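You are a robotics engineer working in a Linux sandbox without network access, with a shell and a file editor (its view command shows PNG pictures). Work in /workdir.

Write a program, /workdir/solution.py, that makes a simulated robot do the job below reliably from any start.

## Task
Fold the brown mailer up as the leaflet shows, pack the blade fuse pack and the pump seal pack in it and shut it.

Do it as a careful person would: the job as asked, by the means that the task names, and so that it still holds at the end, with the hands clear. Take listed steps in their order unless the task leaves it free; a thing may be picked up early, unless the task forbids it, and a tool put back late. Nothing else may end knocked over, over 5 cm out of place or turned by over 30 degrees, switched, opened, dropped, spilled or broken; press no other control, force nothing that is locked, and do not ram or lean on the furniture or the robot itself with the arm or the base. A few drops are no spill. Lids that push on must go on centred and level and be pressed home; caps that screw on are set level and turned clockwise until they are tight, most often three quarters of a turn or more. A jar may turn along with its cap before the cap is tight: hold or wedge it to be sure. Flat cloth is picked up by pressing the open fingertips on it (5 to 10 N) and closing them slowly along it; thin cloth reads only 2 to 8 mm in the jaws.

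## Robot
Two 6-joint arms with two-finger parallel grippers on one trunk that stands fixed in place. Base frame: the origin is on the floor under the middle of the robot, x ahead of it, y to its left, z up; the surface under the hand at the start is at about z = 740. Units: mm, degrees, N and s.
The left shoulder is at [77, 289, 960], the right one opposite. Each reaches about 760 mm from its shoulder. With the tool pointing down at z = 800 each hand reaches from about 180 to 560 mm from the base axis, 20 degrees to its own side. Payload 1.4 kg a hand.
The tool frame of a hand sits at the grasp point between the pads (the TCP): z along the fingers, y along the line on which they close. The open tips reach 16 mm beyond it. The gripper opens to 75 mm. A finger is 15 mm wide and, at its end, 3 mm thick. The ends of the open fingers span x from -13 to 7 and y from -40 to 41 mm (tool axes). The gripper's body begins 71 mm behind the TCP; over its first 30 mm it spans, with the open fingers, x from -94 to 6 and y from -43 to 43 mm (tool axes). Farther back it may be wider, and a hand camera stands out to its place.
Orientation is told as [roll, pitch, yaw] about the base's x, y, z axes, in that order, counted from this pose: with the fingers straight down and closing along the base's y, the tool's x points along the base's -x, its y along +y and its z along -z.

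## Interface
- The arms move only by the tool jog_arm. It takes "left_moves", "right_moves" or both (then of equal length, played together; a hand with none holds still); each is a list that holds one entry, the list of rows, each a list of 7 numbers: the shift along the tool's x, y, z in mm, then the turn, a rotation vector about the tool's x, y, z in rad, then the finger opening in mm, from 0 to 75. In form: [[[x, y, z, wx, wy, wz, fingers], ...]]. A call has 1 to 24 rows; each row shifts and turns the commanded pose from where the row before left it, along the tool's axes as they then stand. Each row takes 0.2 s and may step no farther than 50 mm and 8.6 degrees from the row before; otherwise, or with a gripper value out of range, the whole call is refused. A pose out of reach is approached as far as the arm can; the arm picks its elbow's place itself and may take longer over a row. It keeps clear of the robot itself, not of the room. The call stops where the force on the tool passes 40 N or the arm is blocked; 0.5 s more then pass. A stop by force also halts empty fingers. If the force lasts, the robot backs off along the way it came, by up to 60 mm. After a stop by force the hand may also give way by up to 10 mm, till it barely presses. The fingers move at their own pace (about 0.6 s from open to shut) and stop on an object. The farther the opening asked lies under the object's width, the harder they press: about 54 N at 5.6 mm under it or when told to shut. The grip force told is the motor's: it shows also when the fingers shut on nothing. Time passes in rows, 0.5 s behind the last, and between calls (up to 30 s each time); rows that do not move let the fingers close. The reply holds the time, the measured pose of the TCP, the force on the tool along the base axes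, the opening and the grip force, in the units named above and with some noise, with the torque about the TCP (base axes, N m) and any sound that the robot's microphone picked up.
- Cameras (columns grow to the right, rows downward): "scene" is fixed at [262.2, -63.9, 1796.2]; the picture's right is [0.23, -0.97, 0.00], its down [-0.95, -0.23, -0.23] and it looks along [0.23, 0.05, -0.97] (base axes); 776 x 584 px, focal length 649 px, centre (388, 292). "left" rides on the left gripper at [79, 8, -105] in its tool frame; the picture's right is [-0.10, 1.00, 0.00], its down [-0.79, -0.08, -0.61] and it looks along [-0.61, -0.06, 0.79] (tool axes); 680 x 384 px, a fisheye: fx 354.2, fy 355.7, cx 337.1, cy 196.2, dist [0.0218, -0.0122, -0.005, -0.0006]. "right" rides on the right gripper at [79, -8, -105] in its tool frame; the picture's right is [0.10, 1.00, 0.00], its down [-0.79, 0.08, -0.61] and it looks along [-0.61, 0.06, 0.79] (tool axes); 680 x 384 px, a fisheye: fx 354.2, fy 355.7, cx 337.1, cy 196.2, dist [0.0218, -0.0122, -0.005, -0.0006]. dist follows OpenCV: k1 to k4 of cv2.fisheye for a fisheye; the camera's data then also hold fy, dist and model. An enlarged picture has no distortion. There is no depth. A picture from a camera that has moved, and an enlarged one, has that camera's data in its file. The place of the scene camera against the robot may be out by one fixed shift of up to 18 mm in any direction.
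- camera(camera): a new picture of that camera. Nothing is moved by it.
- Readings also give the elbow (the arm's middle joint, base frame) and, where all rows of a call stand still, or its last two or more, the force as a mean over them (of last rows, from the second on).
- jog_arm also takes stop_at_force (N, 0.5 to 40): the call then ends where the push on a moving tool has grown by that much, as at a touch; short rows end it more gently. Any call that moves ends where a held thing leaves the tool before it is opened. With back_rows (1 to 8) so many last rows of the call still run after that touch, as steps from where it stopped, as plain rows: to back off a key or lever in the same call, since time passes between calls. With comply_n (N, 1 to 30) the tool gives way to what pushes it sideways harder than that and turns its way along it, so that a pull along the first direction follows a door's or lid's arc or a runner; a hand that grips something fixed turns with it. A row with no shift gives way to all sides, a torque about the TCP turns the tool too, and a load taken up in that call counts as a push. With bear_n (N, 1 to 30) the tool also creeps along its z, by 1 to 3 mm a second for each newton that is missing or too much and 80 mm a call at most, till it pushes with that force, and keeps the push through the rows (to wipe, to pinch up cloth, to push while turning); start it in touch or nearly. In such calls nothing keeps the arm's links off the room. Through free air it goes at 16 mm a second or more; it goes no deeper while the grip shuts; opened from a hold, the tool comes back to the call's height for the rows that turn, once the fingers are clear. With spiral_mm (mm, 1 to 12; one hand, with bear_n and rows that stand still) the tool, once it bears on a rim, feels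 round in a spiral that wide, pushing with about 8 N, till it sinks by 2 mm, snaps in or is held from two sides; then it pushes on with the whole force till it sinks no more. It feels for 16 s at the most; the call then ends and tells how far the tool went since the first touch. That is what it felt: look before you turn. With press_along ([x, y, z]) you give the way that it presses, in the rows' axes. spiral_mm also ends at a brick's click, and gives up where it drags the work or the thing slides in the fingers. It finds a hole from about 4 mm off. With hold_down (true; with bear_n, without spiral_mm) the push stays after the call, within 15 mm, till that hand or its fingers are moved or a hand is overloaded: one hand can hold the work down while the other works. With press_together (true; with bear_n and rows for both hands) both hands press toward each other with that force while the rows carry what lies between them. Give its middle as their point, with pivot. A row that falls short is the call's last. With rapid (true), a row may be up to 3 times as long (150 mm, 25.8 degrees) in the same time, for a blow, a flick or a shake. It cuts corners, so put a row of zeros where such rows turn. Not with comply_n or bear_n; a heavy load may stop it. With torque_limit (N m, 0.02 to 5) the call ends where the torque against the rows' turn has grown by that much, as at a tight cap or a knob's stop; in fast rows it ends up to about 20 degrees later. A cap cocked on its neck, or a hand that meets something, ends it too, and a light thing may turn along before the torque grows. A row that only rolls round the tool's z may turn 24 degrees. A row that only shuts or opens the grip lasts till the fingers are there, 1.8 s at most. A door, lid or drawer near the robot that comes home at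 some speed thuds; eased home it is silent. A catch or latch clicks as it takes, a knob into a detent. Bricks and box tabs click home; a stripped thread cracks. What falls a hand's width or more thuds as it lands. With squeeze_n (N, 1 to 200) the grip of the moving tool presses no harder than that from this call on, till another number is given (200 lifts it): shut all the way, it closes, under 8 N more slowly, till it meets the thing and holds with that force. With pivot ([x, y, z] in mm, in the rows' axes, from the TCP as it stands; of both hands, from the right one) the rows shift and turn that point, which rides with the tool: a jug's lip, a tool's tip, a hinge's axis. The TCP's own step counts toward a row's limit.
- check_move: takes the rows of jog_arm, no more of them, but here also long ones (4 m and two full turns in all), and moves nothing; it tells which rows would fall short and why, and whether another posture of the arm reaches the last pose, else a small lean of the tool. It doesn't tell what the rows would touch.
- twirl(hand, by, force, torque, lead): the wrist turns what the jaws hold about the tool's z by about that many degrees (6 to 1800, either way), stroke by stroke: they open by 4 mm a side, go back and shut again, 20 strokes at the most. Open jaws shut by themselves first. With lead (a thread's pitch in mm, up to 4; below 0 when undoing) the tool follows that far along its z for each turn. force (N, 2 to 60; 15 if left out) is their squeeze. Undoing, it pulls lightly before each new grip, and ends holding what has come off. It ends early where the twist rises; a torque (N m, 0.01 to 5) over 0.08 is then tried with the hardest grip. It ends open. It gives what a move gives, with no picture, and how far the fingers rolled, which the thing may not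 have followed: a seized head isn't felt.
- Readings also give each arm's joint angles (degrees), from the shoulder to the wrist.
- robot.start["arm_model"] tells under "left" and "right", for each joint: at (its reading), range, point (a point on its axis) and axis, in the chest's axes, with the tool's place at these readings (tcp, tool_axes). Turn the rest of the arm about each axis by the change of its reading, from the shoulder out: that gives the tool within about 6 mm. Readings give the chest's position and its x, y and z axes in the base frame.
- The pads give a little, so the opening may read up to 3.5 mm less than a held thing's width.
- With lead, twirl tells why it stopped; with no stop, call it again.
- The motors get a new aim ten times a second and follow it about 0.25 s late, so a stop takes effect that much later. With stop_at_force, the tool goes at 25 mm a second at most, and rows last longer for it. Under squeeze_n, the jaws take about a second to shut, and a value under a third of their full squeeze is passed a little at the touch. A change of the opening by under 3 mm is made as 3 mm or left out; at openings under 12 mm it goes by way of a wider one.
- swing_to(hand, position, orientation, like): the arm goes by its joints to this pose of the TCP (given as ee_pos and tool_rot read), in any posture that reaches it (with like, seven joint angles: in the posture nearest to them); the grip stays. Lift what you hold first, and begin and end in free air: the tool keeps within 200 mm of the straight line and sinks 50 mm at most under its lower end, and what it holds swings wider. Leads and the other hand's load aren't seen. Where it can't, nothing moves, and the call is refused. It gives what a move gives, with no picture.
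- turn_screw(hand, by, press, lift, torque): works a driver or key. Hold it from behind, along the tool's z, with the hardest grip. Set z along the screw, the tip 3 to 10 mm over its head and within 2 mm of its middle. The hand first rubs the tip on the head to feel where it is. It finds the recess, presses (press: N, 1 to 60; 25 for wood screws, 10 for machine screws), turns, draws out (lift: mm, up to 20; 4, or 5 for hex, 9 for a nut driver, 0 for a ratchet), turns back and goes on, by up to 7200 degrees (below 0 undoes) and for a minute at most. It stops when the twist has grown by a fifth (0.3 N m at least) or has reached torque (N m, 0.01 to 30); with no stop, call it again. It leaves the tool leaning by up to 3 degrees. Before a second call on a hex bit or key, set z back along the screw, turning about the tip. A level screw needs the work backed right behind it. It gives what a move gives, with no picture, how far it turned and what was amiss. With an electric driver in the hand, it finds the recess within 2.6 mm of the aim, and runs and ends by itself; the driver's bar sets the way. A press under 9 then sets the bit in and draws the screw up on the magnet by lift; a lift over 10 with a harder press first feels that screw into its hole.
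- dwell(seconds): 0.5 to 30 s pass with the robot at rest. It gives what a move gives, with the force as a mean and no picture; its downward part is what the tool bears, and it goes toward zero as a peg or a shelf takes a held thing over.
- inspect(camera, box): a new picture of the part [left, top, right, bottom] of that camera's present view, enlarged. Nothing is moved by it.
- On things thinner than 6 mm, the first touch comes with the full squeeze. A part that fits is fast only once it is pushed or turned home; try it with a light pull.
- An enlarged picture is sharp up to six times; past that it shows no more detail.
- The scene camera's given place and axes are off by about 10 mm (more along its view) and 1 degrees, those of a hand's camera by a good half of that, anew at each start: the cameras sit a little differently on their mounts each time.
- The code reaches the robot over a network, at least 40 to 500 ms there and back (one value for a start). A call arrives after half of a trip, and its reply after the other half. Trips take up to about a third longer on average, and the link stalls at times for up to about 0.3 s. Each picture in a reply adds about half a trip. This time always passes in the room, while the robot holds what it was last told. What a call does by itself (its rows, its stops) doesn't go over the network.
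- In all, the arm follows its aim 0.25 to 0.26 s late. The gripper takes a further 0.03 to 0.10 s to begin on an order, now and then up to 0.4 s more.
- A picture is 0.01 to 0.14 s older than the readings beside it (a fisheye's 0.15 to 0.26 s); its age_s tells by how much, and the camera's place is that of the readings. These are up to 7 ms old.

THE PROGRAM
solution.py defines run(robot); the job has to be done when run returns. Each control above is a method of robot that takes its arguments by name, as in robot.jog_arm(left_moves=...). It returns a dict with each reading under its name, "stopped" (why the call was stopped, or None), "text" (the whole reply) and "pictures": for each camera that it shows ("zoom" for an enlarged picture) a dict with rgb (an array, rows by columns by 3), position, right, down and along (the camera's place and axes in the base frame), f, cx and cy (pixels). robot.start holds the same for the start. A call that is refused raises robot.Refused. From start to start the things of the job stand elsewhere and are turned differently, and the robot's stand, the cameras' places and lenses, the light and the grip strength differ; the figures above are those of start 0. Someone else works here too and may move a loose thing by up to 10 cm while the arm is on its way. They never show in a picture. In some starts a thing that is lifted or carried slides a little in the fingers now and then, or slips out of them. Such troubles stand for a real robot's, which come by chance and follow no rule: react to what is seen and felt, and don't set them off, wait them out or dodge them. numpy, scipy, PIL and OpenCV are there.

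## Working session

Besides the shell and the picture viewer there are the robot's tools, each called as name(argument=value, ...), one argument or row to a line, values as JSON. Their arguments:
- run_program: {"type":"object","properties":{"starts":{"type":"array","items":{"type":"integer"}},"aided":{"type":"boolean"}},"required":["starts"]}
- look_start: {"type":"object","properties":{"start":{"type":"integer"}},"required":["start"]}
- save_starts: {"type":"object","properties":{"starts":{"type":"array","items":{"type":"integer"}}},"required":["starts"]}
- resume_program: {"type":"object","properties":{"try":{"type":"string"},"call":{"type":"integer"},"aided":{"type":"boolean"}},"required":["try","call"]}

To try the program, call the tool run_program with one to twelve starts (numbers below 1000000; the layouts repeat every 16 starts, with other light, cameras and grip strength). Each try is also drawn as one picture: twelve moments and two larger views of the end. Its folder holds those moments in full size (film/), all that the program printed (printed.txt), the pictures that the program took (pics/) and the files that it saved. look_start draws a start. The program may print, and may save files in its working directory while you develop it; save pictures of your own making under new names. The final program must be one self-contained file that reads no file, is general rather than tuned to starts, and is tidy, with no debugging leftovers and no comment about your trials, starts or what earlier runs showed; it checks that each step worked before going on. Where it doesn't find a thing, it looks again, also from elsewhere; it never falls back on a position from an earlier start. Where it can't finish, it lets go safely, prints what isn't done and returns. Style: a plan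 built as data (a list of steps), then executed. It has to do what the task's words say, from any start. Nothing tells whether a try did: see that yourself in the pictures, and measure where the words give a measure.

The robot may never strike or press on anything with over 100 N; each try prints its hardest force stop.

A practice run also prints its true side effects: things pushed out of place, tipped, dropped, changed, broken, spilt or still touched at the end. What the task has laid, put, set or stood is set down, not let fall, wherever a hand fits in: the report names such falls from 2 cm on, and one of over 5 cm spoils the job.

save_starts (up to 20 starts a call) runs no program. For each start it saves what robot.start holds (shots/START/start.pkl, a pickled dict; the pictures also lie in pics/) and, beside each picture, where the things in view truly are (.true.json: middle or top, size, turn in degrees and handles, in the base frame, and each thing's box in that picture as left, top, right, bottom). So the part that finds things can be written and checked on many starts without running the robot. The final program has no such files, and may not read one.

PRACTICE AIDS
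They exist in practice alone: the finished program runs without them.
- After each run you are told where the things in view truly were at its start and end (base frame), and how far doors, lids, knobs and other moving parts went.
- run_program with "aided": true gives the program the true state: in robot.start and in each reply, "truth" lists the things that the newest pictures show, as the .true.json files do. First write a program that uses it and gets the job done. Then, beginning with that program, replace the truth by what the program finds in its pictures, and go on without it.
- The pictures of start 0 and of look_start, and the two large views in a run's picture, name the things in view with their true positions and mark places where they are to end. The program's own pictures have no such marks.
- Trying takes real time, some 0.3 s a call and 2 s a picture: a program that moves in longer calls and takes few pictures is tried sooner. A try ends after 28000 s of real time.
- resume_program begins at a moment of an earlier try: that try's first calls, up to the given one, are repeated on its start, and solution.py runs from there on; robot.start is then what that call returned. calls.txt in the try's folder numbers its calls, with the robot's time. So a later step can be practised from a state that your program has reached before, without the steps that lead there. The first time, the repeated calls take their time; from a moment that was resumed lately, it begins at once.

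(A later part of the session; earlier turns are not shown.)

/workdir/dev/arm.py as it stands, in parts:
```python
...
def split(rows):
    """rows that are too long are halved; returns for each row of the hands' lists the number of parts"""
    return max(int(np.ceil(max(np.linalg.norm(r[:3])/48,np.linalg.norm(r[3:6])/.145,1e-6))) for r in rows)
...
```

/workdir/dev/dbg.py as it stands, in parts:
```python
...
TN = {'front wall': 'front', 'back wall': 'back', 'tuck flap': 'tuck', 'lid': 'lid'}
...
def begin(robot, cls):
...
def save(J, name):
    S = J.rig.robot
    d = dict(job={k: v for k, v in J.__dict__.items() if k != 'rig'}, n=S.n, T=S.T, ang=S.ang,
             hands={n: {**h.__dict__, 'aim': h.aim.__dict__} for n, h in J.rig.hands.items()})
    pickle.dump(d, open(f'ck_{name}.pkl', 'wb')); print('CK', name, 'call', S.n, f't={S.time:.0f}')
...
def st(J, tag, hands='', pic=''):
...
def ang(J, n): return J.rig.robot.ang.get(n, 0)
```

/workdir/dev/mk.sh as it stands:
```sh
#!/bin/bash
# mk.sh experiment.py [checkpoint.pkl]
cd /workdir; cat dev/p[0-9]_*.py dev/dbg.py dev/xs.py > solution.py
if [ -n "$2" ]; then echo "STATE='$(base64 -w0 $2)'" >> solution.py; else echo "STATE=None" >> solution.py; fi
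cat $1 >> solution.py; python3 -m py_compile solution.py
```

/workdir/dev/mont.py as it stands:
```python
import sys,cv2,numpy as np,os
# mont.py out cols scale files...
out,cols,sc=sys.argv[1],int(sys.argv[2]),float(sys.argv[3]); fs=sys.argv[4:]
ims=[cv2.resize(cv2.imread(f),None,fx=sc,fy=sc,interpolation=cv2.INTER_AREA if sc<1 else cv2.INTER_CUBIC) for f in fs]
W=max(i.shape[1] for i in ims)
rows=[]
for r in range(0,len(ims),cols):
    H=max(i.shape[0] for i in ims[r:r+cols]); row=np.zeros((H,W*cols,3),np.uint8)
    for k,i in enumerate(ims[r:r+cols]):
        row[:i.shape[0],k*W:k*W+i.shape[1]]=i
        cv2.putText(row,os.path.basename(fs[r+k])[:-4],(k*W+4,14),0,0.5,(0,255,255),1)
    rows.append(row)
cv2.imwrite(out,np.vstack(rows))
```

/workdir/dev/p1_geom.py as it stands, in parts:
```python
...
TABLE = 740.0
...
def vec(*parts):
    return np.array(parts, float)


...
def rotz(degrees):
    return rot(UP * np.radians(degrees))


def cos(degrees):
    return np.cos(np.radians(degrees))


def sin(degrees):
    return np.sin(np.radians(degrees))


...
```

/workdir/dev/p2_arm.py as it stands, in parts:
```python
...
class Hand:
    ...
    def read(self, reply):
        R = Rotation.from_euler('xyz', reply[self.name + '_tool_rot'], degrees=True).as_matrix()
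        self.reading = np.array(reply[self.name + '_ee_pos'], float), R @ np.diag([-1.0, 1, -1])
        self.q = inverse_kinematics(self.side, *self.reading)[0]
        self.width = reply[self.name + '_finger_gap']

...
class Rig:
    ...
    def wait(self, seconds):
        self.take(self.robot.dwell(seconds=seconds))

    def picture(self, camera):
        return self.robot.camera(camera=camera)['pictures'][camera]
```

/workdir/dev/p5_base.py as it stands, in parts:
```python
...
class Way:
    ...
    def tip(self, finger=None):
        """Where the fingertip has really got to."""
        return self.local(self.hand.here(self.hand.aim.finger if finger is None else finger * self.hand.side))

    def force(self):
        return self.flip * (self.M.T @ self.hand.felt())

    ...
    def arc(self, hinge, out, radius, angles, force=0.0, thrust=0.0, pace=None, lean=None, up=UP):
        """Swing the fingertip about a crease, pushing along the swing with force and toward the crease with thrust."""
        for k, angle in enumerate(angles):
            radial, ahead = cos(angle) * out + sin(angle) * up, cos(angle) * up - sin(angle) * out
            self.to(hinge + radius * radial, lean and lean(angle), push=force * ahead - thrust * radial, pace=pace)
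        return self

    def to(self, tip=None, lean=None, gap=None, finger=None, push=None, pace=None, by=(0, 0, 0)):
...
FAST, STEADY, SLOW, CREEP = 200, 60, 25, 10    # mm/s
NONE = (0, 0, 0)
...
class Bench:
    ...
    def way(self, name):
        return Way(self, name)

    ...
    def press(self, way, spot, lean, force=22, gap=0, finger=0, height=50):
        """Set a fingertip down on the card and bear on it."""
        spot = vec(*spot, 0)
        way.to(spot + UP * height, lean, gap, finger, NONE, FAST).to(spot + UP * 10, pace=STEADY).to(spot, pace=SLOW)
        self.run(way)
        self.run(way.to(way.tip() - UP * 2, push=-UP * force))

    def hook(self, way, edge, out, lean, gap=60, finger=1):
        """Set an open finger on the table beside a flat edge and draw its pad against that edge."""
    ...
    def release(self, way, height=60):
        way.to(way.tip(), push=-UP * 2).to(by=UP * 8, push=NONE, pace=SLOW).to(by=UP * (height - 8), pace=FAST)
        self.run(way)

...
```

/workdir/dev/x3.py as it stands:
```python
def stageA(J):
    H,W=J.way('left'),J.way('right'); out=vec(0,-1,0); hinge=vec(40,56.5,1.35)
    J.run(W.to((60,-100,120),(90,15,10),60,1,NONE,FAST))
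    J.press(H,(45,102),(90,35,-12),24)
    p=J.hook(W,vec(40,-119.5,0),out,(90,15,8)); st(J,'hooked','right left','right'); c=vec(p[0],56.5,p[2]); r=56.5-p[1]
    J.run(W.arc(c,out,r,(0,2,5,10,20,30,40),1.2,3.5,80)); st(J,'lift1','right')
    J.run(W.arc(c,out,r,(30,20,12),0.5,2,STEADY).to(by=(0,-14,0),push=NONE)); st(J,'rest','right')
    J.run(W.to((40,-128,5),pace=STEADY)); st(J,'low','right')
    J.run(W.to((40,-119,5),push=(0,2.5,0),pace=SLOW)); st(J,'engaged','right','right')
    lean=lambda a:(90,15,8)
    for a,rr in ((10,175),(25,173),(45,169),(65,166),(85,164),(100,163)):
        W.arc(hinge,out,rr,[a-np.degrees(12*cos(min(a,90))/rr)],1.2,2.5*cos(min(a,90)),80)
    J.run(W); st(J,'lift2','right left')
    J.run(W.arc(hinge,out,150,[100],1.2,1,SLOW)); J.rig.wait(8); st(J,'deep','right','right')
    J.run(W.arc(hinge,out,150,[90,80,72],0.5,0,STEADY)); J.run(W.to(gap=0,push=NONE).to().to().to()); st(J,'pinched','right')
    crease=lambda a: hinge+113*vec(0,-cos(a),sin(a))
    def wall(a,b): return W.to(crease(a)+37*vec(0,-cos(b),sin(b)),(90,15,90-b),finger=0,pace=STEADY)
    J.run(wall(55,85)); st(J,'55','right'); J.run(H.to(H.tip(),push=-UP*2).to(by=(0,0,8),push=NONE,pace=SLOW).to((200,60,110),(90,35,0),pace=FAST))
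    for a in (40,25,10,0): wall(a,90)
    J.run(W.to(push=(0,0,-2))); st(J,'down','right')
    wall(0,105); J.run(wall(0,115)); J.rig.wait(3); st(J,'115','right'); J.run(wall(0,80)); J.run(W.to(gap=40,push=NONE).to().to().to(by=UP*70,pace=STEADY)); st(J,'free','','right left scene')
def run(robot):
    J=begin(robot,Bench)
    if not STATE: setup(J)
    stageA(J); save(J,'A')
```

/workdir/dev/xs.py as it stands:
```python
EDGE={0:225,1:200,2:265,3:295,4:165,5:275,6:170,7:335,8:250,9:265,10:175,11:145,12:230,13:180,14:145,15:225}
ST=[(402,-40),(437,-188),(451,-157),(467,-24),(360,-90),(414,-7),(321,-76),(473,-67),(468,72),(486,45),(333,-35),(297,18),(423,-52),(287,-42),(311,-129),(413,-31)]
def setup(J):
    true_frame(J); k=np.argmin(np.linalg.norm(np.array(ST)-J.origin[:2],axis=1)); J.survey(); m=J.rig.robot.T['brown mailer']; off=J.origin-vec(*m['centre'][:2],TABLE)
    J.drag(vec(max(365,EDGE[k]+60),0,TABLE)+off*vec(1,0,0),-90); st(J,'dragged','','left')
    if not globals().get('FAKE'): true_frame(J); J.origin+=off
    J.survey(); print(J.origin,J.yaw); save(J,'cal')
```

resume_program(
  try="024_start14",
  call=75,
  aided=true,
)

```text
start 14: the program ran to its end; ended at 263 s after 61 calls; force stops 0; side effects: spares box back is still touched; picture: runs/025_start14/film.png
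truly, at the start (base frame, mm): brown mailer middle [311.0, -129.0, 741.0], turned -95.0 degrees; blade fuse pack middle [353.0, 301.0, 749.0], turned 80.0 degrees; brown mailer inside top [315.0, -129.0, 743.0], turned -95.0 degrees; pump seal pack middle [346.0, -446.0, 749.0], turned -57.0 degrees; brown mailer right wall top middle [297.0, -293.0, 741.0], turned to 0.0 degrees (shut 90.0, open 0.0); brown mailer right outer wall middle [300.0, -258.0, 741.0], turned to -0.0 degrees (shut 90.0, open 0.0); brown mailer right inner wall middle [295.0, -327.0, 741.0], turned to 0.0 degrees (shut 90.0, open 0.0); brown mailer right front ear middle [215.0, -241.0, 741.0], turned to -0.0 degrees (shut 90.0, open 0.0); brown mailer right back ear middle [387.0, -255.0, 741.0], turned to 0.0 degrees (shut 90.0, open 0.0); brown mailer front wall middle [224.0, -121.0, 741.0], turned to 0.0 degrees (shut 90.0, open 0.0); brown mailer back wall middle [399.0, -136.0, 741.0], turned to -0.0 degrees (shut 90.0, open 0.0); brown mailer right lid wing middle [476.0, -253.0, 741.0], turned to 0.0 degrees (shut 90.0, open 0.0); brown mailer lid middle [485.0, -143.0, 741.0], turned to -0.0 degrees (shut 90.0, open 0.0); brown mailer left front ear middle [235.0, -2.0, 741.0], turned to -0.0 degrees (shut 90.0, open 0.0); brown mailer left outer wall middle [322.0, 1.0, 741.0], turned to -0.0 degrees (shut 90.0, open 0.0); brown mailer left back ear middle [407.0, -16.0, 741.0], turned to 0.0 degrees (shut 90.0, open 0.0)
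truly, at the end (base frame, mm): brown mailer middle [362.0, -19.0, 742.0], turned -90.0 degrees; blade fuse pack middle [353.0, 301.0, 749.0], turned 80.0 degrees; brown mailer inside top [366.0, -19.0, 743.0], turned -90.0 degrees; pump seal pack middle [346.0, -446.0, 749.0], turned -57.0 degrees; brown mailer back wall middle [450.0, -18.0, 741.0], turned to 0.0 degrees (shut 90.0, open 0.0); brown mailer left back ear middle [448.0, 102.0, 742.0], turned to 0.2 degrees (shut 90.0, open 0.0); brown mailer front wall middle [274.0, -20.0, 742.0], turned to 0.4 degrees (shut 90.0, open 0.0); brown mailer lid middle [536.0, -18.0, 742.0], turned to 0.2 degrees (shut 90.0, open 0.0); brown mailer left lid wing middle [536.0, 92.0, 742.0], turned to 0.2 degrees (shut 90.0, open 0.0); brown mailer right front ear middle [276.0, -139.0, 742.0], turned to -0.1 degrees (shut 90.0, open 0.0); brown mailer left outer wall middle [361.0, 111.0, 742.0], turned to 0.3 degrees (shut 90.0, open 0.0); brown mailer right outer wall middle [363.0, -149.0, 742.0], turned to 0.1 degrees (shut 90.0, open 0.0); brown mailer left wall top middle [361.0, 146.0, 742.0], turned to 0.1 degrees (shut 90.0, open 0.0); brown mailer tuck flap middle [619.0, -17.0, 742.0], turned to 0.0 degrees (shut 90.0, open 0.0); brown mailer right wall top middle [363.0, -184.0, 742.0], turned to -0.1 degrees (shut 90.0, open 0.0); brown mailer right back ear middle [449.0, -138.0, 742.0], turned to 0.0 degrees (shut 90.0, open 0.0)
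truly, parts that move: brown mailer right wall top turns from 90 (shut) to 0 (open) degrees: 0 at the start, -0.1 to 0 on the way, -0.1 at the end; brown mailer right outer wall turns from 90 (shut) to 0 (open) degrees: -0 at the start, -0 to 0.2 on the way, 0.1 at the end; brown mailer right inner wall turns from 90 (shut) to 0 (open) degrees: 0 at the start, 0 to 0 on the way, 0 at the end; brown mailer right front ear turns from 90 (shut) to 0 (open) degrees: -0 at the start, -0.1 to -0 on the way, -0.1 at the end; brown mailer right back ear turns from 90 (shut) to 0 (open) degrees: 0 at the start, 0 to 0 on the way, 0 at the end; brown mailer front wall turns from 90 (shut) to 0 (open) degrees: 0 at the start, 0 to 3.5 on the way, 0.4 at the end; brown mailer back wall turns from 90 (shut) to 0 (open) degrees: -0 at the start, -0 to 10.1 on the way, 0 at the end; brown mailer right lid wing turns from 90 (shut) to 0 (open) degrees: 0 at the start, 0 to 0 on the way, 0 at the end
(90, 15, 8) 3.5 10 [  46.  -116.9    3.9] f[-1.7  5.3 -5.7] |[-116.7    5.4] 0.4 [ 3.5 -0.4] |[-116.9    7.1] 0.9 [3.5 0.3] |[-117.1   10.8] 2.1 [ 3.7 -0.5] |[-116.7   13.6] 2.9 [ 3.6 -0.3] |[-116.1   19.2] 4.4 [3.5 0. ] |[-115.   28.] 6.8 [3.4 0.4] |[-113.    39.8] 10.1 [ 3.6 -0.8]
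#90 rest |  | M 360 -17 -91 |
(90, 0, 8) 3.5 10 [  45.4 -118.6    1.8] f[-0.2  3.1 -2.7] |[-117.     2.9] -0.0 [ 3.3 -1. ] |[-117.1    6.2] 1.1 [ 3.4 -0.6] |[-117.1    8.6] 1.8 [ 3.5 -1.3] |[-117.2   11.8] 2.8 [ 3.5 -1.1] |[-116.6   16.5] 4.2 [3.3 0.7] |[-115.4   25.3] 6.6 [3.3 0.7] |[-113.6   36.9] 9.8 [3.3 0.4]
#101 rest |  | M 360 -17 -91 |
(90, 0, 2) 3.5 10 [  45.4 -118.3    1.5] f[-0.3  2.8 -3.6] |[-117.1    2.7] -0.0 [ 3.2 -0.6] |[-117.1    5. ] 0.7 [ 3.2 -0.1] |[-116.9    7.3] 1.4 [ 3.3 -0.8] |[-116.9   11. ] 2.5 [ 3.3 -1. ] |[-116.5   15.9] 3.9 [ 3.3 -0. ] |[-115.5   25. ] 6.4 [ 3.4 -0.9] |[-113.5   36. ] 9.5 [3.3 0.1]
#112 rest | F=1 | M 360 -17 -91 |
(90, 0, 20) 3.5 10 [  42.9 -116.7    4.1] f[-0.4  5.7 -4. ] |[-116.7    3.8] -0.0 [ 3.4 -0.2] |[-116.7    8.2] 1.3 [ 4.2 -2.1] |[-116.7   10.6] 2.0 [ 4.1 -1.5] |[-116.3   13.4] 2.9 [ 3.8 -0.6] |[-116.2   18.4] 4.3 [ 3.8 -0.6] |[-114.8   28.1] 6.9 [ 3.8 -0.9] |[-113.    38.8] 9.9 [ 3.7 -0.8]
#124 rest |  | M 360 -17 -90 |
(90, 0, 8) 6 10 [  45.7 -116.     2.7] f[-0.6  4.9 -4.7] |[-115.1    2.9] 0.0 [ 5.8 -1.8] |[-114.7    5.2] 0.7 [ 5.7 -1.3] |[-113.7    7.2] 1.3 [ 5.5 -0.5] |[-113.4   10.9] 2.5 [ 5.7 -1.8] |[-113.1   16.8] 4.1 [ 5.7 -1.6] |[-112.    24.9] 6.4 [ 5.6 -1.3] |[-110.1   35.9] 9.5 [ 5.5 -1. ]
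#136 rest |  | M 362 -19 -90 |
```

```bash
cd /workdir && python3 - <<'EOF'
p='dev/x3.py'; s=open(p).read()
s=s.replace("J.run(W.arc(c,out,r,(0,2,5,10,20,30,40),1.2,3.5,80))","J.run(W.arc(c,out,r,(0,2,5),0.7,3.5,10).arc(c,out,r,(10,15,20,25,30,35,40),0.9,3.5,15))")
s=s.replace("J.run(W.to((60,-100,120)","J.run(W.to((110,-100,120)")
open(p,'w').write(s)
EOF
dev/mk.sh dev/x3.py runs/024_start14/ck_cal.pkl
```

```text
(no output)
```

resume_program(
  try="024_start14",
  call=75,
  aided=true,
)

```text
start 14: the program ran to its end; ended at 241 s after 30 calls; force stops 0; side effects: none; picture: runs/026_start14/film.png
truly, at the start (base frame, mm): brown mailer middle [311.0, -129.0, 741.0], turned -95.0 degrees; blade fuse pack middle [353.0, 301.0, 749.0], turned 80.0 degrees; brown mailer inside top [315.0, -129.0, 743.0], turned -95.0 degrees; pump seal pack middle [346.0, -446.0, 749.0], turned -57.0 degrees; brown mailer right wall top middle [297.0, -293.0, 741.0], turned to 0.0 degrees (shut 90.0, open 0.0); brown mailer right outer wall middle [300.0, -258.0, 741.0], turned to -0.0 degrees (shut 90.0, open 0.0); brown mailer right inner wall middle [295.0, -327.0, 741.0], turned to 0.0 degrees (shut 90.0, open 0.0); brown mailer right front ear middle [215.0, -241.0, 741.0], turned to -0.0 degrees (shut 90.0, open 0.0); brown mailer right back ear middle [387.0, -255.0, 741.0], turned to 0.0 degrees (shut 90.0, open 0.0); brown mailer front wall middle [224.0, -121.0, 741.0], turned to 0.0 degrees (shut 90.0, open 0.0); brown mailer back wall middle [399.0, -136.0, 741.0], turned to -0.0 degrees (shut 90.0, open 0.0); brown mailer right lid wing middle [476.0, -253.0, 741.0], turned to 0.0 degrees (shut 90.0, open 0.0); brown mailer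 lid middle [485.0, -143.0, 741.0], turned to -0.0 degrees (shut 90.0, open 0.0); brown mailer left front ear middle [235.0, -2.0, 741.0], turned to -0.0 degrees (shut 90.0, open 0.0); brown mailer left outer wall middle [322.0, 1.0, 741.0], turned to -0.0 degrees (shut 90.0, open 0.0); brown mailer left back ear middle [407.0, -16.0, 741.0], turned to 0.0 degrees (shut 90.0, open 0.0)
truly, at the end (base frame, mm): brown mailer middle [360.0, -17.0, 742.0], turned -91.0 degrees; blade fuse pack middle [353.0, 301.0, 749.0], turned 80.0 degrees; brown mailer inside top [364.0, -17.0, 743.0], turned -91.0 degrees; pump seal pack middle [346.0, -446.0, 749.0], turned -57.0 degrees; brown mailer front wall middle [272.0, -16.0, 742.0], turned to 0.2 degrees (shut 90.0, open 0.0); brown mailer left inner wall middle [363.0, 182.0, 742.0], turned to -0.0 degrees (shut 90.0, open 0.0); brown mailer left wall top middle [362.0, 148.0, 742.0], turned to 0.2 degrees (shut 90.0, open 0.0); brown mailer right front ear middle [271.0, -136.0, 742.0], turned to -0.0 degrees (shut 90.0, open 0.0); brown mailer left back ear middle [448.0, 102.0, 742.0], turned to 0.1 degrees (shut 90.0, open 0.0); brown mailer left outer wall middle [362.0, 113.0, 742.0], turned to 0.0 degrees (shut 90.0, open 0.0); brown mailer right outer wall middle [358.0, -147.0, 742.0], turned to 0.0 degrees (shut 90.0, open 0.0); brown mailer right wall top middle [358.0, -182.0, 742.0], turned to 0.0 degrees (shut 90.0, open 0.0); brown mailer left lid wing middle [536.0, 91.0, 742.0], turned to 0.2 degrees (shut 90.0, open 0.0); brown mailer back wall middle [448.0, -18.0, 741.0], turned to -0.0 degrees (shut 90.0, open 0.0); brown mailer left front ear middle [275.0, 104.0, 742.0], turned to 0.2 degrees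 (shut 90.0, open 0.0); brown mailer right inner wall middle [357.0, -216.0, 742.0], turned to 0.0 degrees (shut 90.0, open 0.0)
truly, parts that move: brown mailer right wall top turns from 90 (shut) to 0 (open) degrees: 0 at the start, 0 to 0 on the way, 0 at the end; brown mailer right outer wall turns from 90 (shut) to 0 (open) degrees: -0 at the start, -0 to -0 on the way, 0 at the end; brown mailer right inner wall turns from 90 (shut) to 0 (open) degrees: 0 at the start, 0 to 0 on the way, 0 at the end; brown mailer right front ear turns from 90 (shut) to 0 (open) degrees: -0 at the start, -0.1 to -0 on the way, -0 at the end; brown mailer right back ear turns from 90 (shut) to 0 (open) degrees: 0 at the start, 0 to 0 on the way, 0 at the end; brown mailer front wall turns from 90 (shut) to 0 (open) degrees: 0 at the start, 0 to 0.2 on the way, 0.2 at the end; brown mailer back wall turns from 90 (shut) to 0 (open) degrees: -0 at the start, -0 to -0 on the way, -0 at the end; brown mailer right lid wing turns from 90 (shut) to 0 (open) degrees: 0 at the start, 0 to 0 on the way, 0 at the end
#82 hooked |  | M 360 -17 -91 | r[  41.2 -116.8    3.9] e[0. 0. 0.] f[-1.8  5.3 -5.8] g60 l[48.  99.2  1.5] e[ 2.6 -1.3 -2.9] f[ -0.    0.3 -21.8] g0
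#85 lift1 |  | M 360 -17 -91 | r[ 38.8 -57.1 116.9] e[-2.4 19.2  1.6] f[-0.1  0.  -0.1] g60
#86 rest |  | M 360 -17 -91 | r[  41.  -123.3   41.3] e[-0.2  3.8  1.4] f[-0.3 -0.7 -0.3] g60
#87 low |  | M 360 -17 -91 | r[  46.  -130.6    3.1] e[ 6.  -2.6 -1.9] f[-0.7  0.1  0.4] g60
#89 engaged |  | M 360 -17 -91 | r[  34.7 -107.     7.6] e[-5.3 12.   2.6] f[-0.9  1.4 -3.1] g60
#90 lift2 |  | M 360 -17 -91 | r[ 38.6  95.2 164.3] e[-1.4 10.4  2.4] f[-0.  -0.1 -0.6] g60 l[48.3 99.4  1.2] e[ 3.  -1.1 -3.2] f[  0.1   0.3 -21.2] g0
#93 deep |  | M 360 -17 -91 | r[ 38.   87.5 147.6] e[-2.   5.  -1.4] f[ 0.3  0.1 -0.1] g60
#95 pinched |  | M 360 -17 -91 | r[ 37.9   9.7 144.3] e[-2.1 -0.4  0.3] f[ 0.1  0.2 -1. ] g0
#96 55 |  | M 360 -17 -91 | r[ 38.9 -11.5 131.5] e[-1.1  0.   0.7] f[-0.1  0.1 -0.8] g0
#98 down |  | M 360 -17 -91 | r[ 48.2 -64.1  33.9] e[ 8.2 -7.6 -4.5] f[-0.6  0.5 -0.4] g0
#100 115 |  | M 360 -17 -91 | r[ 41.3 -37.3  32.1] e[ 1.3  3.5 -2.8] f[-0.4 -0.5 -1.7] g0
#105 free |  | M 360 -17 -91 |
CK A call 105 t=240
```

```bash
cd /workdir && cat > dev/x4.py <<'EOF'
def run(robot):
    J=begin(robot,Bench); H,W=J.way('left'),J.way('right'); out=vec(0,-1,0)
    J.run(W.to((90,-100,120),(90,0,10),60,1,NONE,FAST))
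    J.press(H,(45,102),(90,35,-12),24)
    for lean,P,pace,groups in (((90,15,8),3.5,10,((0,2),(5,))),((90,15,8),3.5,10,((0,),(2,5,10))),((90,0,8),3.5,10,((0,2,5,10),)),((90,0,8),3.5,40,((0,),(2,5,10))),((90,0,8),3.5,15,((0,),(2,5,10),(15,),(20,),(25,),(30,),(40,)))):
        p=J.hook(W,vec(45,-119.5,0),out,lean); J.rig.picture('right'); c=vec(p[0],56.5,p[2]); r=56.5-p[1]; log=f'{lean} {P} {pace} {p} f{W.force()}'
        for a in groups:
            J.run(W.arc(c,out,r,a,0.7,P,pace)); log+=f' |{W.tip()[1:]} {ang(J,"back"):.1f} {W.force()[1:]}'
            if W.tip()[1]>56.5-r*cos(a[-1])+10: break
        print(log); J.run(W.to(by=(0,-15,10),push=NONE,pace=STEADY)); st(J,'rest')
    save(J,'B40')
EOF
dev/mk.sh dev/x4.py runs/024_start14/ck_cal.pkl
```

```text
(no output)
```

resume_program(
  try="024_start14",
  call=75,
  aided=true,
)

```text
start 14: the program ran to its end; ended at 241 s after 39 calls; force stops 0; side effects: spares box back is still touched; picture: runs/027_start14/film.png
truly, at the start (base frame, mm): brown mailer middle [311.0, -129.0, 741.0], turned -95.0 degrees; blade fuse pack middle [353.0, 301.0, 749.0], turned 80.0 degrees; brown mailer inside top [315.0, -129.0, 743.0], turned -95.0 degrees; pump seal pack middle [346.0, -446.0, 749.0], turned -57.0 degrees; brown mailer right wall top middle [297.0, -293.0, 741.0], turned to 0.0 degrees (shut 90.0, open 0.0); brown mailer right outer wall middle [300.0, -258.0, 741.0], turned to -0.0 degrees (shut 90.0, open 0.0); brown mailer right inner wall middle [295.0, -327.0, 741.0], turned to 0.0 degrees (shut 90.0, open 0.0); brown mailer right front ear middle [215.0, -241.0, 741.0], turned to -0.0 degrees (shut 90.0, open 0.0); brown mailer right back ear middle [387.0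, -255.0, 741.0], turned to 0.0 degrees (shut 90.0, open 0.0); brown mailer front wall middle [224.0, -121.0, 741.0], turned to 0.0 degrees (shut 90.0, open 0.0); brown mailer back wall middle [399.0, -136.0, 741.0], turned to -0.0 degrees (shut 90.0, open 0.0); brown mailer right lid wing middle [476.0, -253.0, 741.0], turned to 0.0 degrees (shut 90.0, open 0.0); brown mailer lid middle [485.0, -143.0, 741.0], turned to -0.0 degrees (shut 90.0, open 0.0); brown mailer left front ear middle [235.0, -2.0, 741.0], turned to -0.0 degrees (shut 90.0, open 0.0); brown mailer left outer wall middle [322.0, 1.0, 741.0], turned to -0.0 degrees (shut 90.0, open 0.0); brown mailer left back ear middle [407.0, -16.0, 741.0], turned to 0.0 degrees (shut 90.0, open 0.0)
truly, at the end (base frame, mm): brown mailer middle [360.0, -17.0, 748.0], turned -91.0 degrees; blade fuse pack middle [353.0, 301.0, 749.0], turned 80.0 degrees; brown mailer inside top [364.0, -17.0, 749.0], turned -91.0 degrees; pump seal pack middle [346.0, -446.0, 749.0], turned -57.0 degrees; brown mailer back wall middle [448.0, -18.0, 742.0], turned to 6.7 degrees (shut 90.0, open 0.0); brown mailer left back ear middle [448.0, 102.0, 742.0], turned to 0.1 degrees (shut 90.0, open 0.0); brown mailer lid middle [534.0, -19.0, 742.0], turned to 0.5 degrees (shut 90.0, open 0.0); brown mailer left lid wing middle [536.0, 91.0, 742.0], turned to 0.2 degrees (shut 90.0, open 0.0); brown mailer left outer wall middle [362.0, 113.0, 749.0], turned to 1.0 degrees (shut 90.0, open 0.0); brown mailer front wall middle [273.0, -17.0, 759.0], turned to 0.6 degrees (shut 90.0, open 0.0); brown mailer right front ear middle [273.0, -137.0, 759.0], turned to -0.1 degrees (shut 90.0, open 0.0); brown mailer left wall top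 middle [362.0, 147.0, 749.0], turned to 0.2 degrees (shut 90.0, open 0.0); brown mailer tuck flap middle [617.0, -20.0, 742.0], turned to 0.0 degrees (shut 90.0, open 0.0); brown mailer right outer wall middle [359.0, -147.0, 749.0], turned to 0.8 degrees (shut 90.0, open 0.0); brown mailer right back ear middle [445.0, -138.0, 742.0], turned to 0.0 degrees (shut 90.0, open 0.0); brown mailer left inner wall middle [362.0, 182.0, 750.0], turned to -0.0 degrees (shut 90.0, open 0.0)
truly, parts that move: brown mailer right wall top turns from 90 (shut) to 0 (open) degrees: 0 at the start, 0 to 0 on the way, -0 at the end; brown mailer right outer wall turns from 90 (shut) to 0 (open) degrees: -0 at the start, -0 to 0.8 on the way, 0.8 at the end; brown mailer right inner wall turns from 90 (shut) to 0 (open) degrees: 0 at the start, 0 to 0 on the way, 0 at the end; brown mailer right front ear turns from 90 (shut) to 0 (open) degrees: -0 at the start, -0.1 to -0 on the way, -0.1 at the end; brown mailer right back ear turns from 90 (shut) to 0 (open) degrees: 0 at the start, 0 to 0 on the way, 0 at the end; brown mailer front wall turns from 90 (shut) to 0 (open) degrees: 0 at the start, 0 to 5.4 on the way, 0.6 at the end; brown mailer back wall turns from 90 (shut) to 0 (open) degrees: -0 at the start, -0 to 35.8 on the way, 6.7 at the end; brown mailer right lid wing turns from 90 (shut) to 0 (open) degrees: 0 at the start, 0 to 0 on the way, 0 at the end
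(90, 15, 8) 3.5 10 [  46.2 -117.3    3.9] f[-2.   5.4 -6.3] |[-116.4   10.3] 1.9 [3.3 0.3] |[-116.4   19.7] 4.5 [3.5 0.1]
#85 rest | F=1 | M 360 -17 -91 |
(90, 15, 8) 3.5 10 [  46.2 -116.5    4. ] f[-2.1  5.3 -6.5] |[-116.4    4.5] 0.2 [ 3.5 -0. ] |[-113.7   34.7] 9.0 [ 3.8 -2. ]
#92 rest | F=1 | M 360 -17 -91 |
(90, 0, 8) 3.5 10 [  45.3 -117.9    2. ] f[-0.3  3.1 -3.9] |[-114.3   32.2] 8.5 [ 3.4 -0.5]
#97 rest |  | M 360 -17 -91 |
(90, 0, 8) 3.5 40 [  44.9 -118.2    2.2] f[-0.3  3.2 -5. ] |[-117.2    2.6] 0.0 [ 3.4 -1. ] |[-114.    33.1] 8.8 [ 3.5 -1.8]
#103 rest | F=1 | M 360 -17 -91 |
(90, 0, 8) 3.5 15 [  45.1 -118.1    2. ] f[-0.3  3.2 -5. ] |[-116.9    2.8] -0.0 [ 3.5 -1.6] |[-114.1   32.2] 8.6 [ 3.4 -1. ] |[-110.8   46.4] 12.6 [ 3.3 -0.2] |[-106.7   59.9] 16.6 [ 3.2 -0.2] |[-101.4   73.2] 21.3 [3.2 0.3] |[-93.7  89.1] 27.0 [ 3.3 -1.9] |[-78.4 112. ] 35.8 [ 3.2 -1.2]
#114 rest | F=1 B=7 oL=1 oR=1 | M 360 -17 -91 tilt7 |
CK B40 call 114 t=241
```

```bash
cd /workdir && python3 - <<'EOF'
p='dev/x3.py'; s=open(p).read()
s=s.replace("vec(40,-119.5,0),out,(90,15,8))","vec(45,-119.5,0),out,(90,0,8))").replace("(40,","(45,").replace("J.run(W.arc(c,out,r,(0,2,5),0.7,3.5,10).arc(c,out,r,(10,15,20,25,30,35,40),0.9,3.5,15))","J.run(W.arc(c,out,r,[0],0.7,3.5,10)); J.run(W.arc(c,out,r,(2,5,10,15,20,25,30,35,40),0.7,3.5,25))")
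s=s.replace("(90,15,90-b)","(90,0,90-b)").replace("(10,15,20,25,30,35,40),0.9","XX").replace("(35,45,","(35,40,").replace("for a in (45,25,10,0)","for a in (40,25,10,0)")
open(p,'w').write(s)
EOF
cat dev/x3.py | head -8; dev/mk.sh dev/x3.py runs/024_start14/ck_cal.pkl;  python3 dev/fake.py 14 2>&1 | grep -E '!!|rror|line'
```

```text
def stageA(J):
    H,W=J.way('left'),J.way('right'); out=vec(0,-1,0); hinge=vec(45,56.5,1.35)
    J.run(W.to((110,-100,120),(90,15,10),60,1,NONE,FAST))
    J.press(H,(45,102),(90,35,-12),24)
    p=J.hook(W,vec(45,-119.5,0),out,(90,0,8)); st(J,'hooked','right left','right'); c=vec(p[0],56.5,p[2]); r=56.5-p[1]
    J.run(W.arc(c,out,r,[0],0.7,3.5,10)); J.run(W.arc(c,out,r,(2,5,10,15,20,25,30,35,40),0.7,3.5,25)); st(J,'lift1','right')
    J.run(W.arc(c,out,r,(30,20,12),0.5,2,STEADY).to(by=(0,-14,0),push=NONE)); st(J,'rest','right')
    J.run(W.to((45,-128,5),pace=STEADY)); st(J,'low','right')
```

resume_program(
  try="024_start14",
  call=75,
  aided=true,
)

```text
start 14: the program ran to its end; ended at 237 s after 30 calls; force stops 0; side effects: none; picture: runs/028_start14/film.png
truly, at the start (base frame, mm): brown mailer middle [311.0, -129.0, 741.0], turned -95.0 degrees; blade fuse pack middle [353.0, 301.0, 749.0], turned 80.0 degrees; brown mailer inside top [315.0, -129.0, 743.0], turned -95.0 degrees; pump seal pack middle [346.0, -446.0, 749.0], turned -57.0 degrees; brown mailer right wall top middle [297.0, -293.0, 741.0], turned to 0.0 degrees (shut 90.0, open 0.0); brown mailer right outer wall middle [300.0, -258.0, 741.0], turned to -0.0 degrees (shut 90.0, open 0.0); brown mailer right inner wall middle [295.0, -327.0, 741.0], turned to 0.0 degrees (shut 90.0, open 0.0); brown mailer right front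 ear middle [215.0, -241.0, 741.0], turned to -0.0 degrees (shut 90.0, open 0.0); brown mailer right back ear middle [387.0, -255.0, 741.0], turned to 0.0 degrees (shut 90.0, open 0.0); brown mailer front wall middle [224.0, -121.0, 741.0], turned to 0.0 degrees (shut 90.0, open 0.0); brown mailer back wall middle [399.0, -136.0, 741.0], turned to -0.0 degrees (shut 90.0, open 0.0); brown mailer right lid wing middle [476.0, -253.0, 741.0], turned to 0.0 degrees (shut 90.0, open 0.0); brown mailer lid middle [485.0, -143.0, 741.0], turned to -0.0 degrees (shut 90.0, open 0.0); brown mailer left front ear middle [235.0, -2.0, 741.0], turned to -0.0 degrees (shut 90.0, open 0.0); brown mailer left outer wall middle [322.0, 1.0, 741.0], turned to -0.0 degrees (shut 90.0, open 0.0); brown mailer left back ear middle [407.0, -16.0, 741.0], turned to 0.0 degrees (shut 90.0, open 0.0)
truly, at the end (base frame, mm): brown mailer middle [357.0, -16.0, 741.0], turned -92.0 degrees; blade fuse pack middle [353.0, 301.0, 749.0], turned 80.0 degrees; brown mailer inside top [361.0, -16.0, 743.0], turned -92.0 degrees; pump seal pack middle [346.0, -446.0, 749.0], turned -57.0 degrees; brown mailer front wall middle [287.0, -14.0, 769.0], turned to 62.7 degrees (shut 90.0, open 0.0); brown mailer right front ear middle [283.0, -134.0, 768.0], turned to 0.0 degrees (shut 90.0, open 0.0); brown mailer left lid wing middle [497.0, 90.0, 829.0], turned to 0.2 degrees (shut 90.0, open 0.0); brown mailer left inner wall middle [363.0, 183.0, 742.0], turned to -0.0 degrees (shut 90.0, open 0.0); brown mailer left back ear middle [438.0, 102.0, 764.0], turned to 0.1 degrees (shut 90.0, open 0.0); brown mailer left wall top middle [362.0, 149.0, 742.0], turned to 0.2 degrees (shut 90.0, open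 0.0); brown mailer left outer wall middle [361.0, 114.0, 742.0], turned to 0.1 degrees (shut 90.0, open 0.0); brown mailer right outer wall middle [353.0, -146.0, 742.0], turned to 0.1 degrees (shut 90.0, open 0.0); brown mailer back wall middle [435.0, -18.0, 765.0], turned to 47.9 degrees (shut 90.0, open 0.0); brown mailer right wall top middle [352.0, -181.0, 742.0], turned to -0.0 degrees (shut 90.0, open 0.0); brown mailer left front ear middle [291.0, 106.0, 768.0], turned to 0.0 degrees (shut 90.0, open 0.0); brown mailer right back ear middle [430.0, -138.0, 764.0], turned to 0.1 degrees (shut 90.0, open 0.0)
truly, parts that move: brown mailer right wall top turns from 90 (shut) to 0 (open) degrees: 0 at the start, 0 to 0 on the way, -0 at the end; brown mailer right outer wall turns from 90 (shut) to 0 (open) degrees: -0 at the start, -0 to 0.6 on the way, 0.1 at the end; brown mailer right inner wall turns from 90 (shut) to 0 (open) degrees: 0 at the start, 0 to 0 on the way, -0 at the end; brown mailer right front ear turns from 90 (shut) to 0 (open) degrees: -0 at the start, -0 to -0 on the way, 0 at the end; brown mailer right back ear turns from 90 (shut) to 0 (open) degrees: 0 at the start, 0 to 0.1 on the way, 0.1 at the end; brown mailer front wall turns from 90 (shut) to 0 (open) degrees: 0 at the start, 0 to 111.6 on the way, 62.7 at the end; brown mailer back wall turns from 90 (shut) to 0 (open) degrees: -0 at the start, -0 to 98.1 on the way, 47.9 at the end; brown mailer right lid wing turns from 90 (shut) to 0 (open) degrees: 0 at the start, 0 to 0 on the way, 0 at the end
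#82 hooked |  | M 359 -17 -91 | r[  45.3 -117.6    2.7] e[0. 0. 0.] f[-0.4  5.1 -3.4] g60 l[47.1 98.1  1.6] e[ 2.3 -2.  -2.9] f[  0.1   0.3 -21.6] g0
#85 lift1 | B=3 | M 359 -17 -91 tilt3 | r[ 39.1 -61.2 113.8] e[-6.2 15.7 -0.8] f[0.3 0.4 0.9] g60
#86 rest | B=3 | M 359 -17 -91 tilt3 | r[  44.6 -123.9   38.9] e[-0.7  3.9  0. ] f[ 0.1 -1.  -0.3] g60
#87 low | B=3 | M 359 -17 -91 tilt3 | r[  47.8 -131.2    4.2] e[ 2.8 -3.2 -0.8] f[-0.1  0.2  0.5] g60
#89 engaged | B=3 | M 359 -17 -91 tilt3 | r[  42.6 -118.3    5.8] e[-2.4  0.7  0.8] f[0.3 2.5 0.2] g60
#90 lift2 | F=5 B=98 oL=1 | M 424 -18 -91 tilt98 | r[ 42.4  84.6 162.7] e[-2.6 -0.3  0.8] f[0.5 1.  0.6] g60 l[47.4 99.1  1.5] e[ 2.6 -1.1 -3. ] f[  0.1   0.4 -21.1] g0
#93 deep | F=3 B=98 oL=1 | M 424 -18 -91 tilt98 | r[ 45.9  80.3 146.8] e[ 0.9 -2.2 -2.3] f[-0.2  1.4 -0.8] g60
#95 pinched | F=7 B=72 oL=1 | M 399 -18 -91 tilt73 | r[ 45.9  17.7 143.5] e[ 0.9  7.6 -0.5] f[-0.3 -1.7  0.4] g2
#96 55 | F=14 B=66 oL=1 | M 393 -18 -91 tilt66 | r[ 45.4   4.9 138.1] e[ 0.4 16.4  7.3] f[-0.5 -2.4 -2.7] g2
#98 down | F=88 B=48 oL=1 oR=1 | M 357 -17 -91 tilt1 | r[ 45.8 -59.9  36.8] e[ 0.8 -3.4 -1.6] f[ 0.1  0.3 -1.7] g2
#100 115 | F=112 B=48 | M 373 -17 -91 tilt1 | r[ 46.3 -32.3  33.8] e[ 1.3  8.6 -1.1] f[-0.6 -1.3 -1.7] g2
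#105 free | F=63 B=48 | M 357 -16 -92 |
CK A call 105 t=235
```

```bash
cd /workdir; ls runs/028_start14/pics | tail -8; python3 dev/mont.py /tmp/a.png 2 1 $(ls runs/028_start14/pics/*.png | tail -3) runs/028_start14/film/$(ls runs/028_start14/film | sed -n 9p)
```

```text
121_right.json
121_right.png
132_right.json
132_right.png
133_left.json
133_left.png
134_scene.json
134_scene.png
```

View /tmp/a.png

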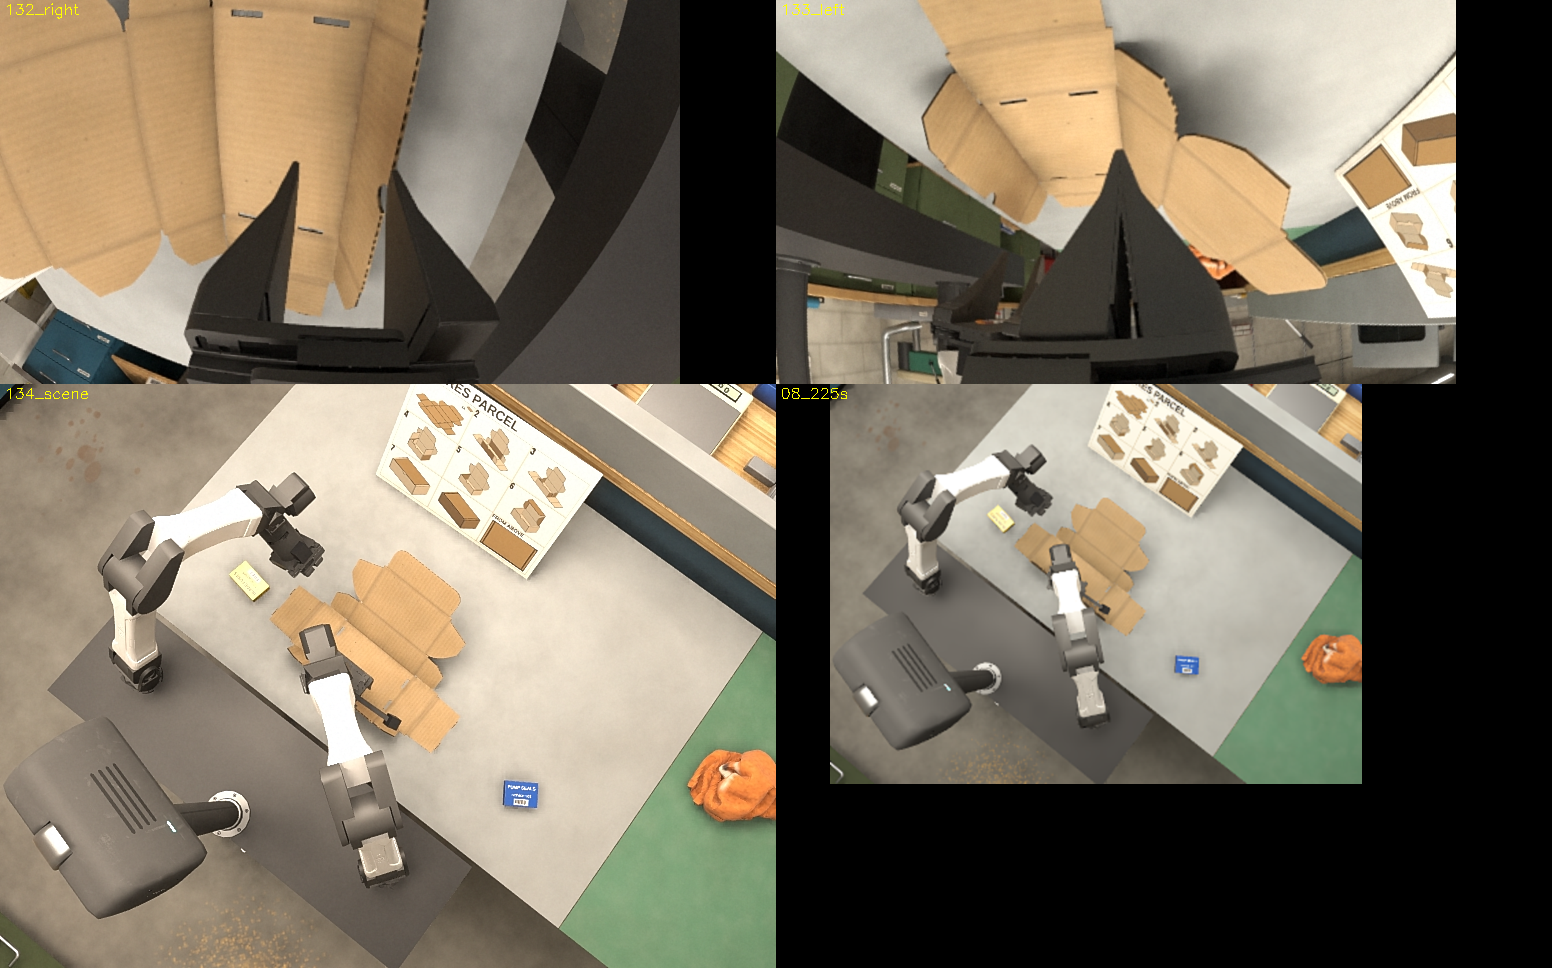

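```bash
cd /workdir && cat >> dev/xs.py <<'EOF'
def truth_pose(J):
    T=J.rig.robot.T; m=T['brown mailer']; P=[((0,0),m['centre'][:2])]
    for n,p in (('front wall',(0,-56.5)),('back wall',(0,56.5)),('left outer wall',(-98.3,0)),('right outer wall',(98.3,0))):
        if TN[n] in J.rig.robot.seen: P.append((p,T['brown mailer '+n]['pivot'][:2]))
    f=least_squares(lambda z:np.r_[np.ravel([z[:2]+rotz(z[2])[:2,:2]@a-b for a,b in P]),z[2]-m['yaw']],np.r_[m['centre'][:2],m['yaw']]); return f.x
def sync(J,cams='scene'):
    if globals().get('FAKE'): return
    for c in cams.split(): J.rig.picture(c)
    z=truth_pose(J)+J.off; J.origin=vec(*z[:2],TABLE); J.yaw=z[2]; J.angles=dict(J.rig.robot.ang)
EOF
sed -i "s/J.survey(); print(J.origin,J.yaw); save(J,'cal')/J.survey(); J.rig.picture('scene'); J.off=np.r_[J.origin[:2],J.yaw]-truth_pose(J); print(J.origin,J.yaw,J.off); save(J,'cal')/" dev/xs.py
cat > dev/x5.py <<'EOF'
def stageB(J,top=150,hold=20):
    H,W=J.way('left'),J.way('right'); back=vec(0,1,0); hinge=vec(100,56.5,1.35); b=J.angles.get('back',48)
    J.run(W.to(by=(60,-10,60),pace=FAST).to((210,0,150),(30,55,0),0,0),H.to((190,0,90),(90,48,0),64,0,NONE,FAST))
    J.press(H,(172,0),(90,48,0),24,gap=64)
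    lean=lambda a:(max(0,(90-a)*.9),60,0)
    a=b-14; start=hinge+135*vec(0,cos(a),sin(a))
    J.run(W.to(start+(100,0,20),lean(b)).to(start,pace=STEADY)); st(J,'behind','right left','right')
    off=vec(0,7,0)
    for a in np.arange(b-5,top+.1,(top-b+5)/10):
        W.arc(hinge+off+(0,0,3*(a>110)),back,135,[a],1.4*np.clip((a-b+10)/60,0,1),0,STEADY,lean)
        if abs(a-95)<6: J.run(W); st(J,'mid','right','right')
    J.run(W); st(J,'top','right left','right'); J.rig.wait(hold); st(J,'held','right')
    for a in (130,110,90,70): W.arc(hinge+off,back,135,[a],max(0,(a-90)/60),0,STEADY,lean)
    J.run(W.to(by=(100,10,20),pace=FAST)); st(J,'B free','','right')
def stageF(J,top=148,hold=20):
    W=J.way('right'); out=vec(0,-1,0); hinge=vec(-30,-56.5,1.35); f=J.angles.get('front',63); lean=(90,20,5)
    def at(a): return hinge+48*vec(0,-cos(a),sin(a))+1.35*vec(0,-sin(a),-cos(a))+out*15*max(0,cos(a+5))
    J.run(W.to((190,-60,150),(90,30,5),38,1,NONE,FAST).to(at(f-12)+(0,-6,70),lean).to(at(f-12)+(0,-6,0),pace=STEADY))
    for a in np.linspace(f,top,9):
        W.to(at(a),push=4*np.clip((a-f+10)/60,0,1)*vec(0,sin(a),cos(a)),pace=40)
        if abs(a-105)<5.5: J.run(W); st(J,'mid','right left','right')
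    J.run(W); st(J,'top','right left','right'); J.rig.wait(hold); st(J,'held','right')
    for a in (130,110,90,75): W.to(at(a),push=4*max(0,(a-85)/65)*vec(0,sin(a),cos(a)))
    J.run(W.to(by=(0,-6,60),pace=STEADY).to((150,-60,140),pace=FAST)); st(J,'F free','','right')
def run(robot):
    J=begin(robot,Bench); J.off=vec(-9.2,-3.7,-.6); sync(J)
    stageB(J); save(J,'B'); stageF(J); J.release(J.way('left')); st(J,'end','','left scene'); save(J,'F')
EOF
dev/mk.sh dev/x5.py runs/028_start14/ck_A.pkl;  python3 dev/fake.py 14 2>&1 | grep -E '!!|rror|line'
```

```text
  !! press:594 left table 1 wp2 cam
  !! press:595 left table -1 wp0 cam
  !! release:610 left table -1 wp0 cam
```

```bash
cd /workdir && sed -i 's/(90,48,0)/(90,43,0)/g; s/(172,0)/(180,0)/' dev/x5.py && dev/mk.sh dev/x5.py runs/028_start14/ck_A.pkl;  python3 dev/fake.py 14 2>&1 | grep -E '!!|rror|line'
```

```text
(no output)
```

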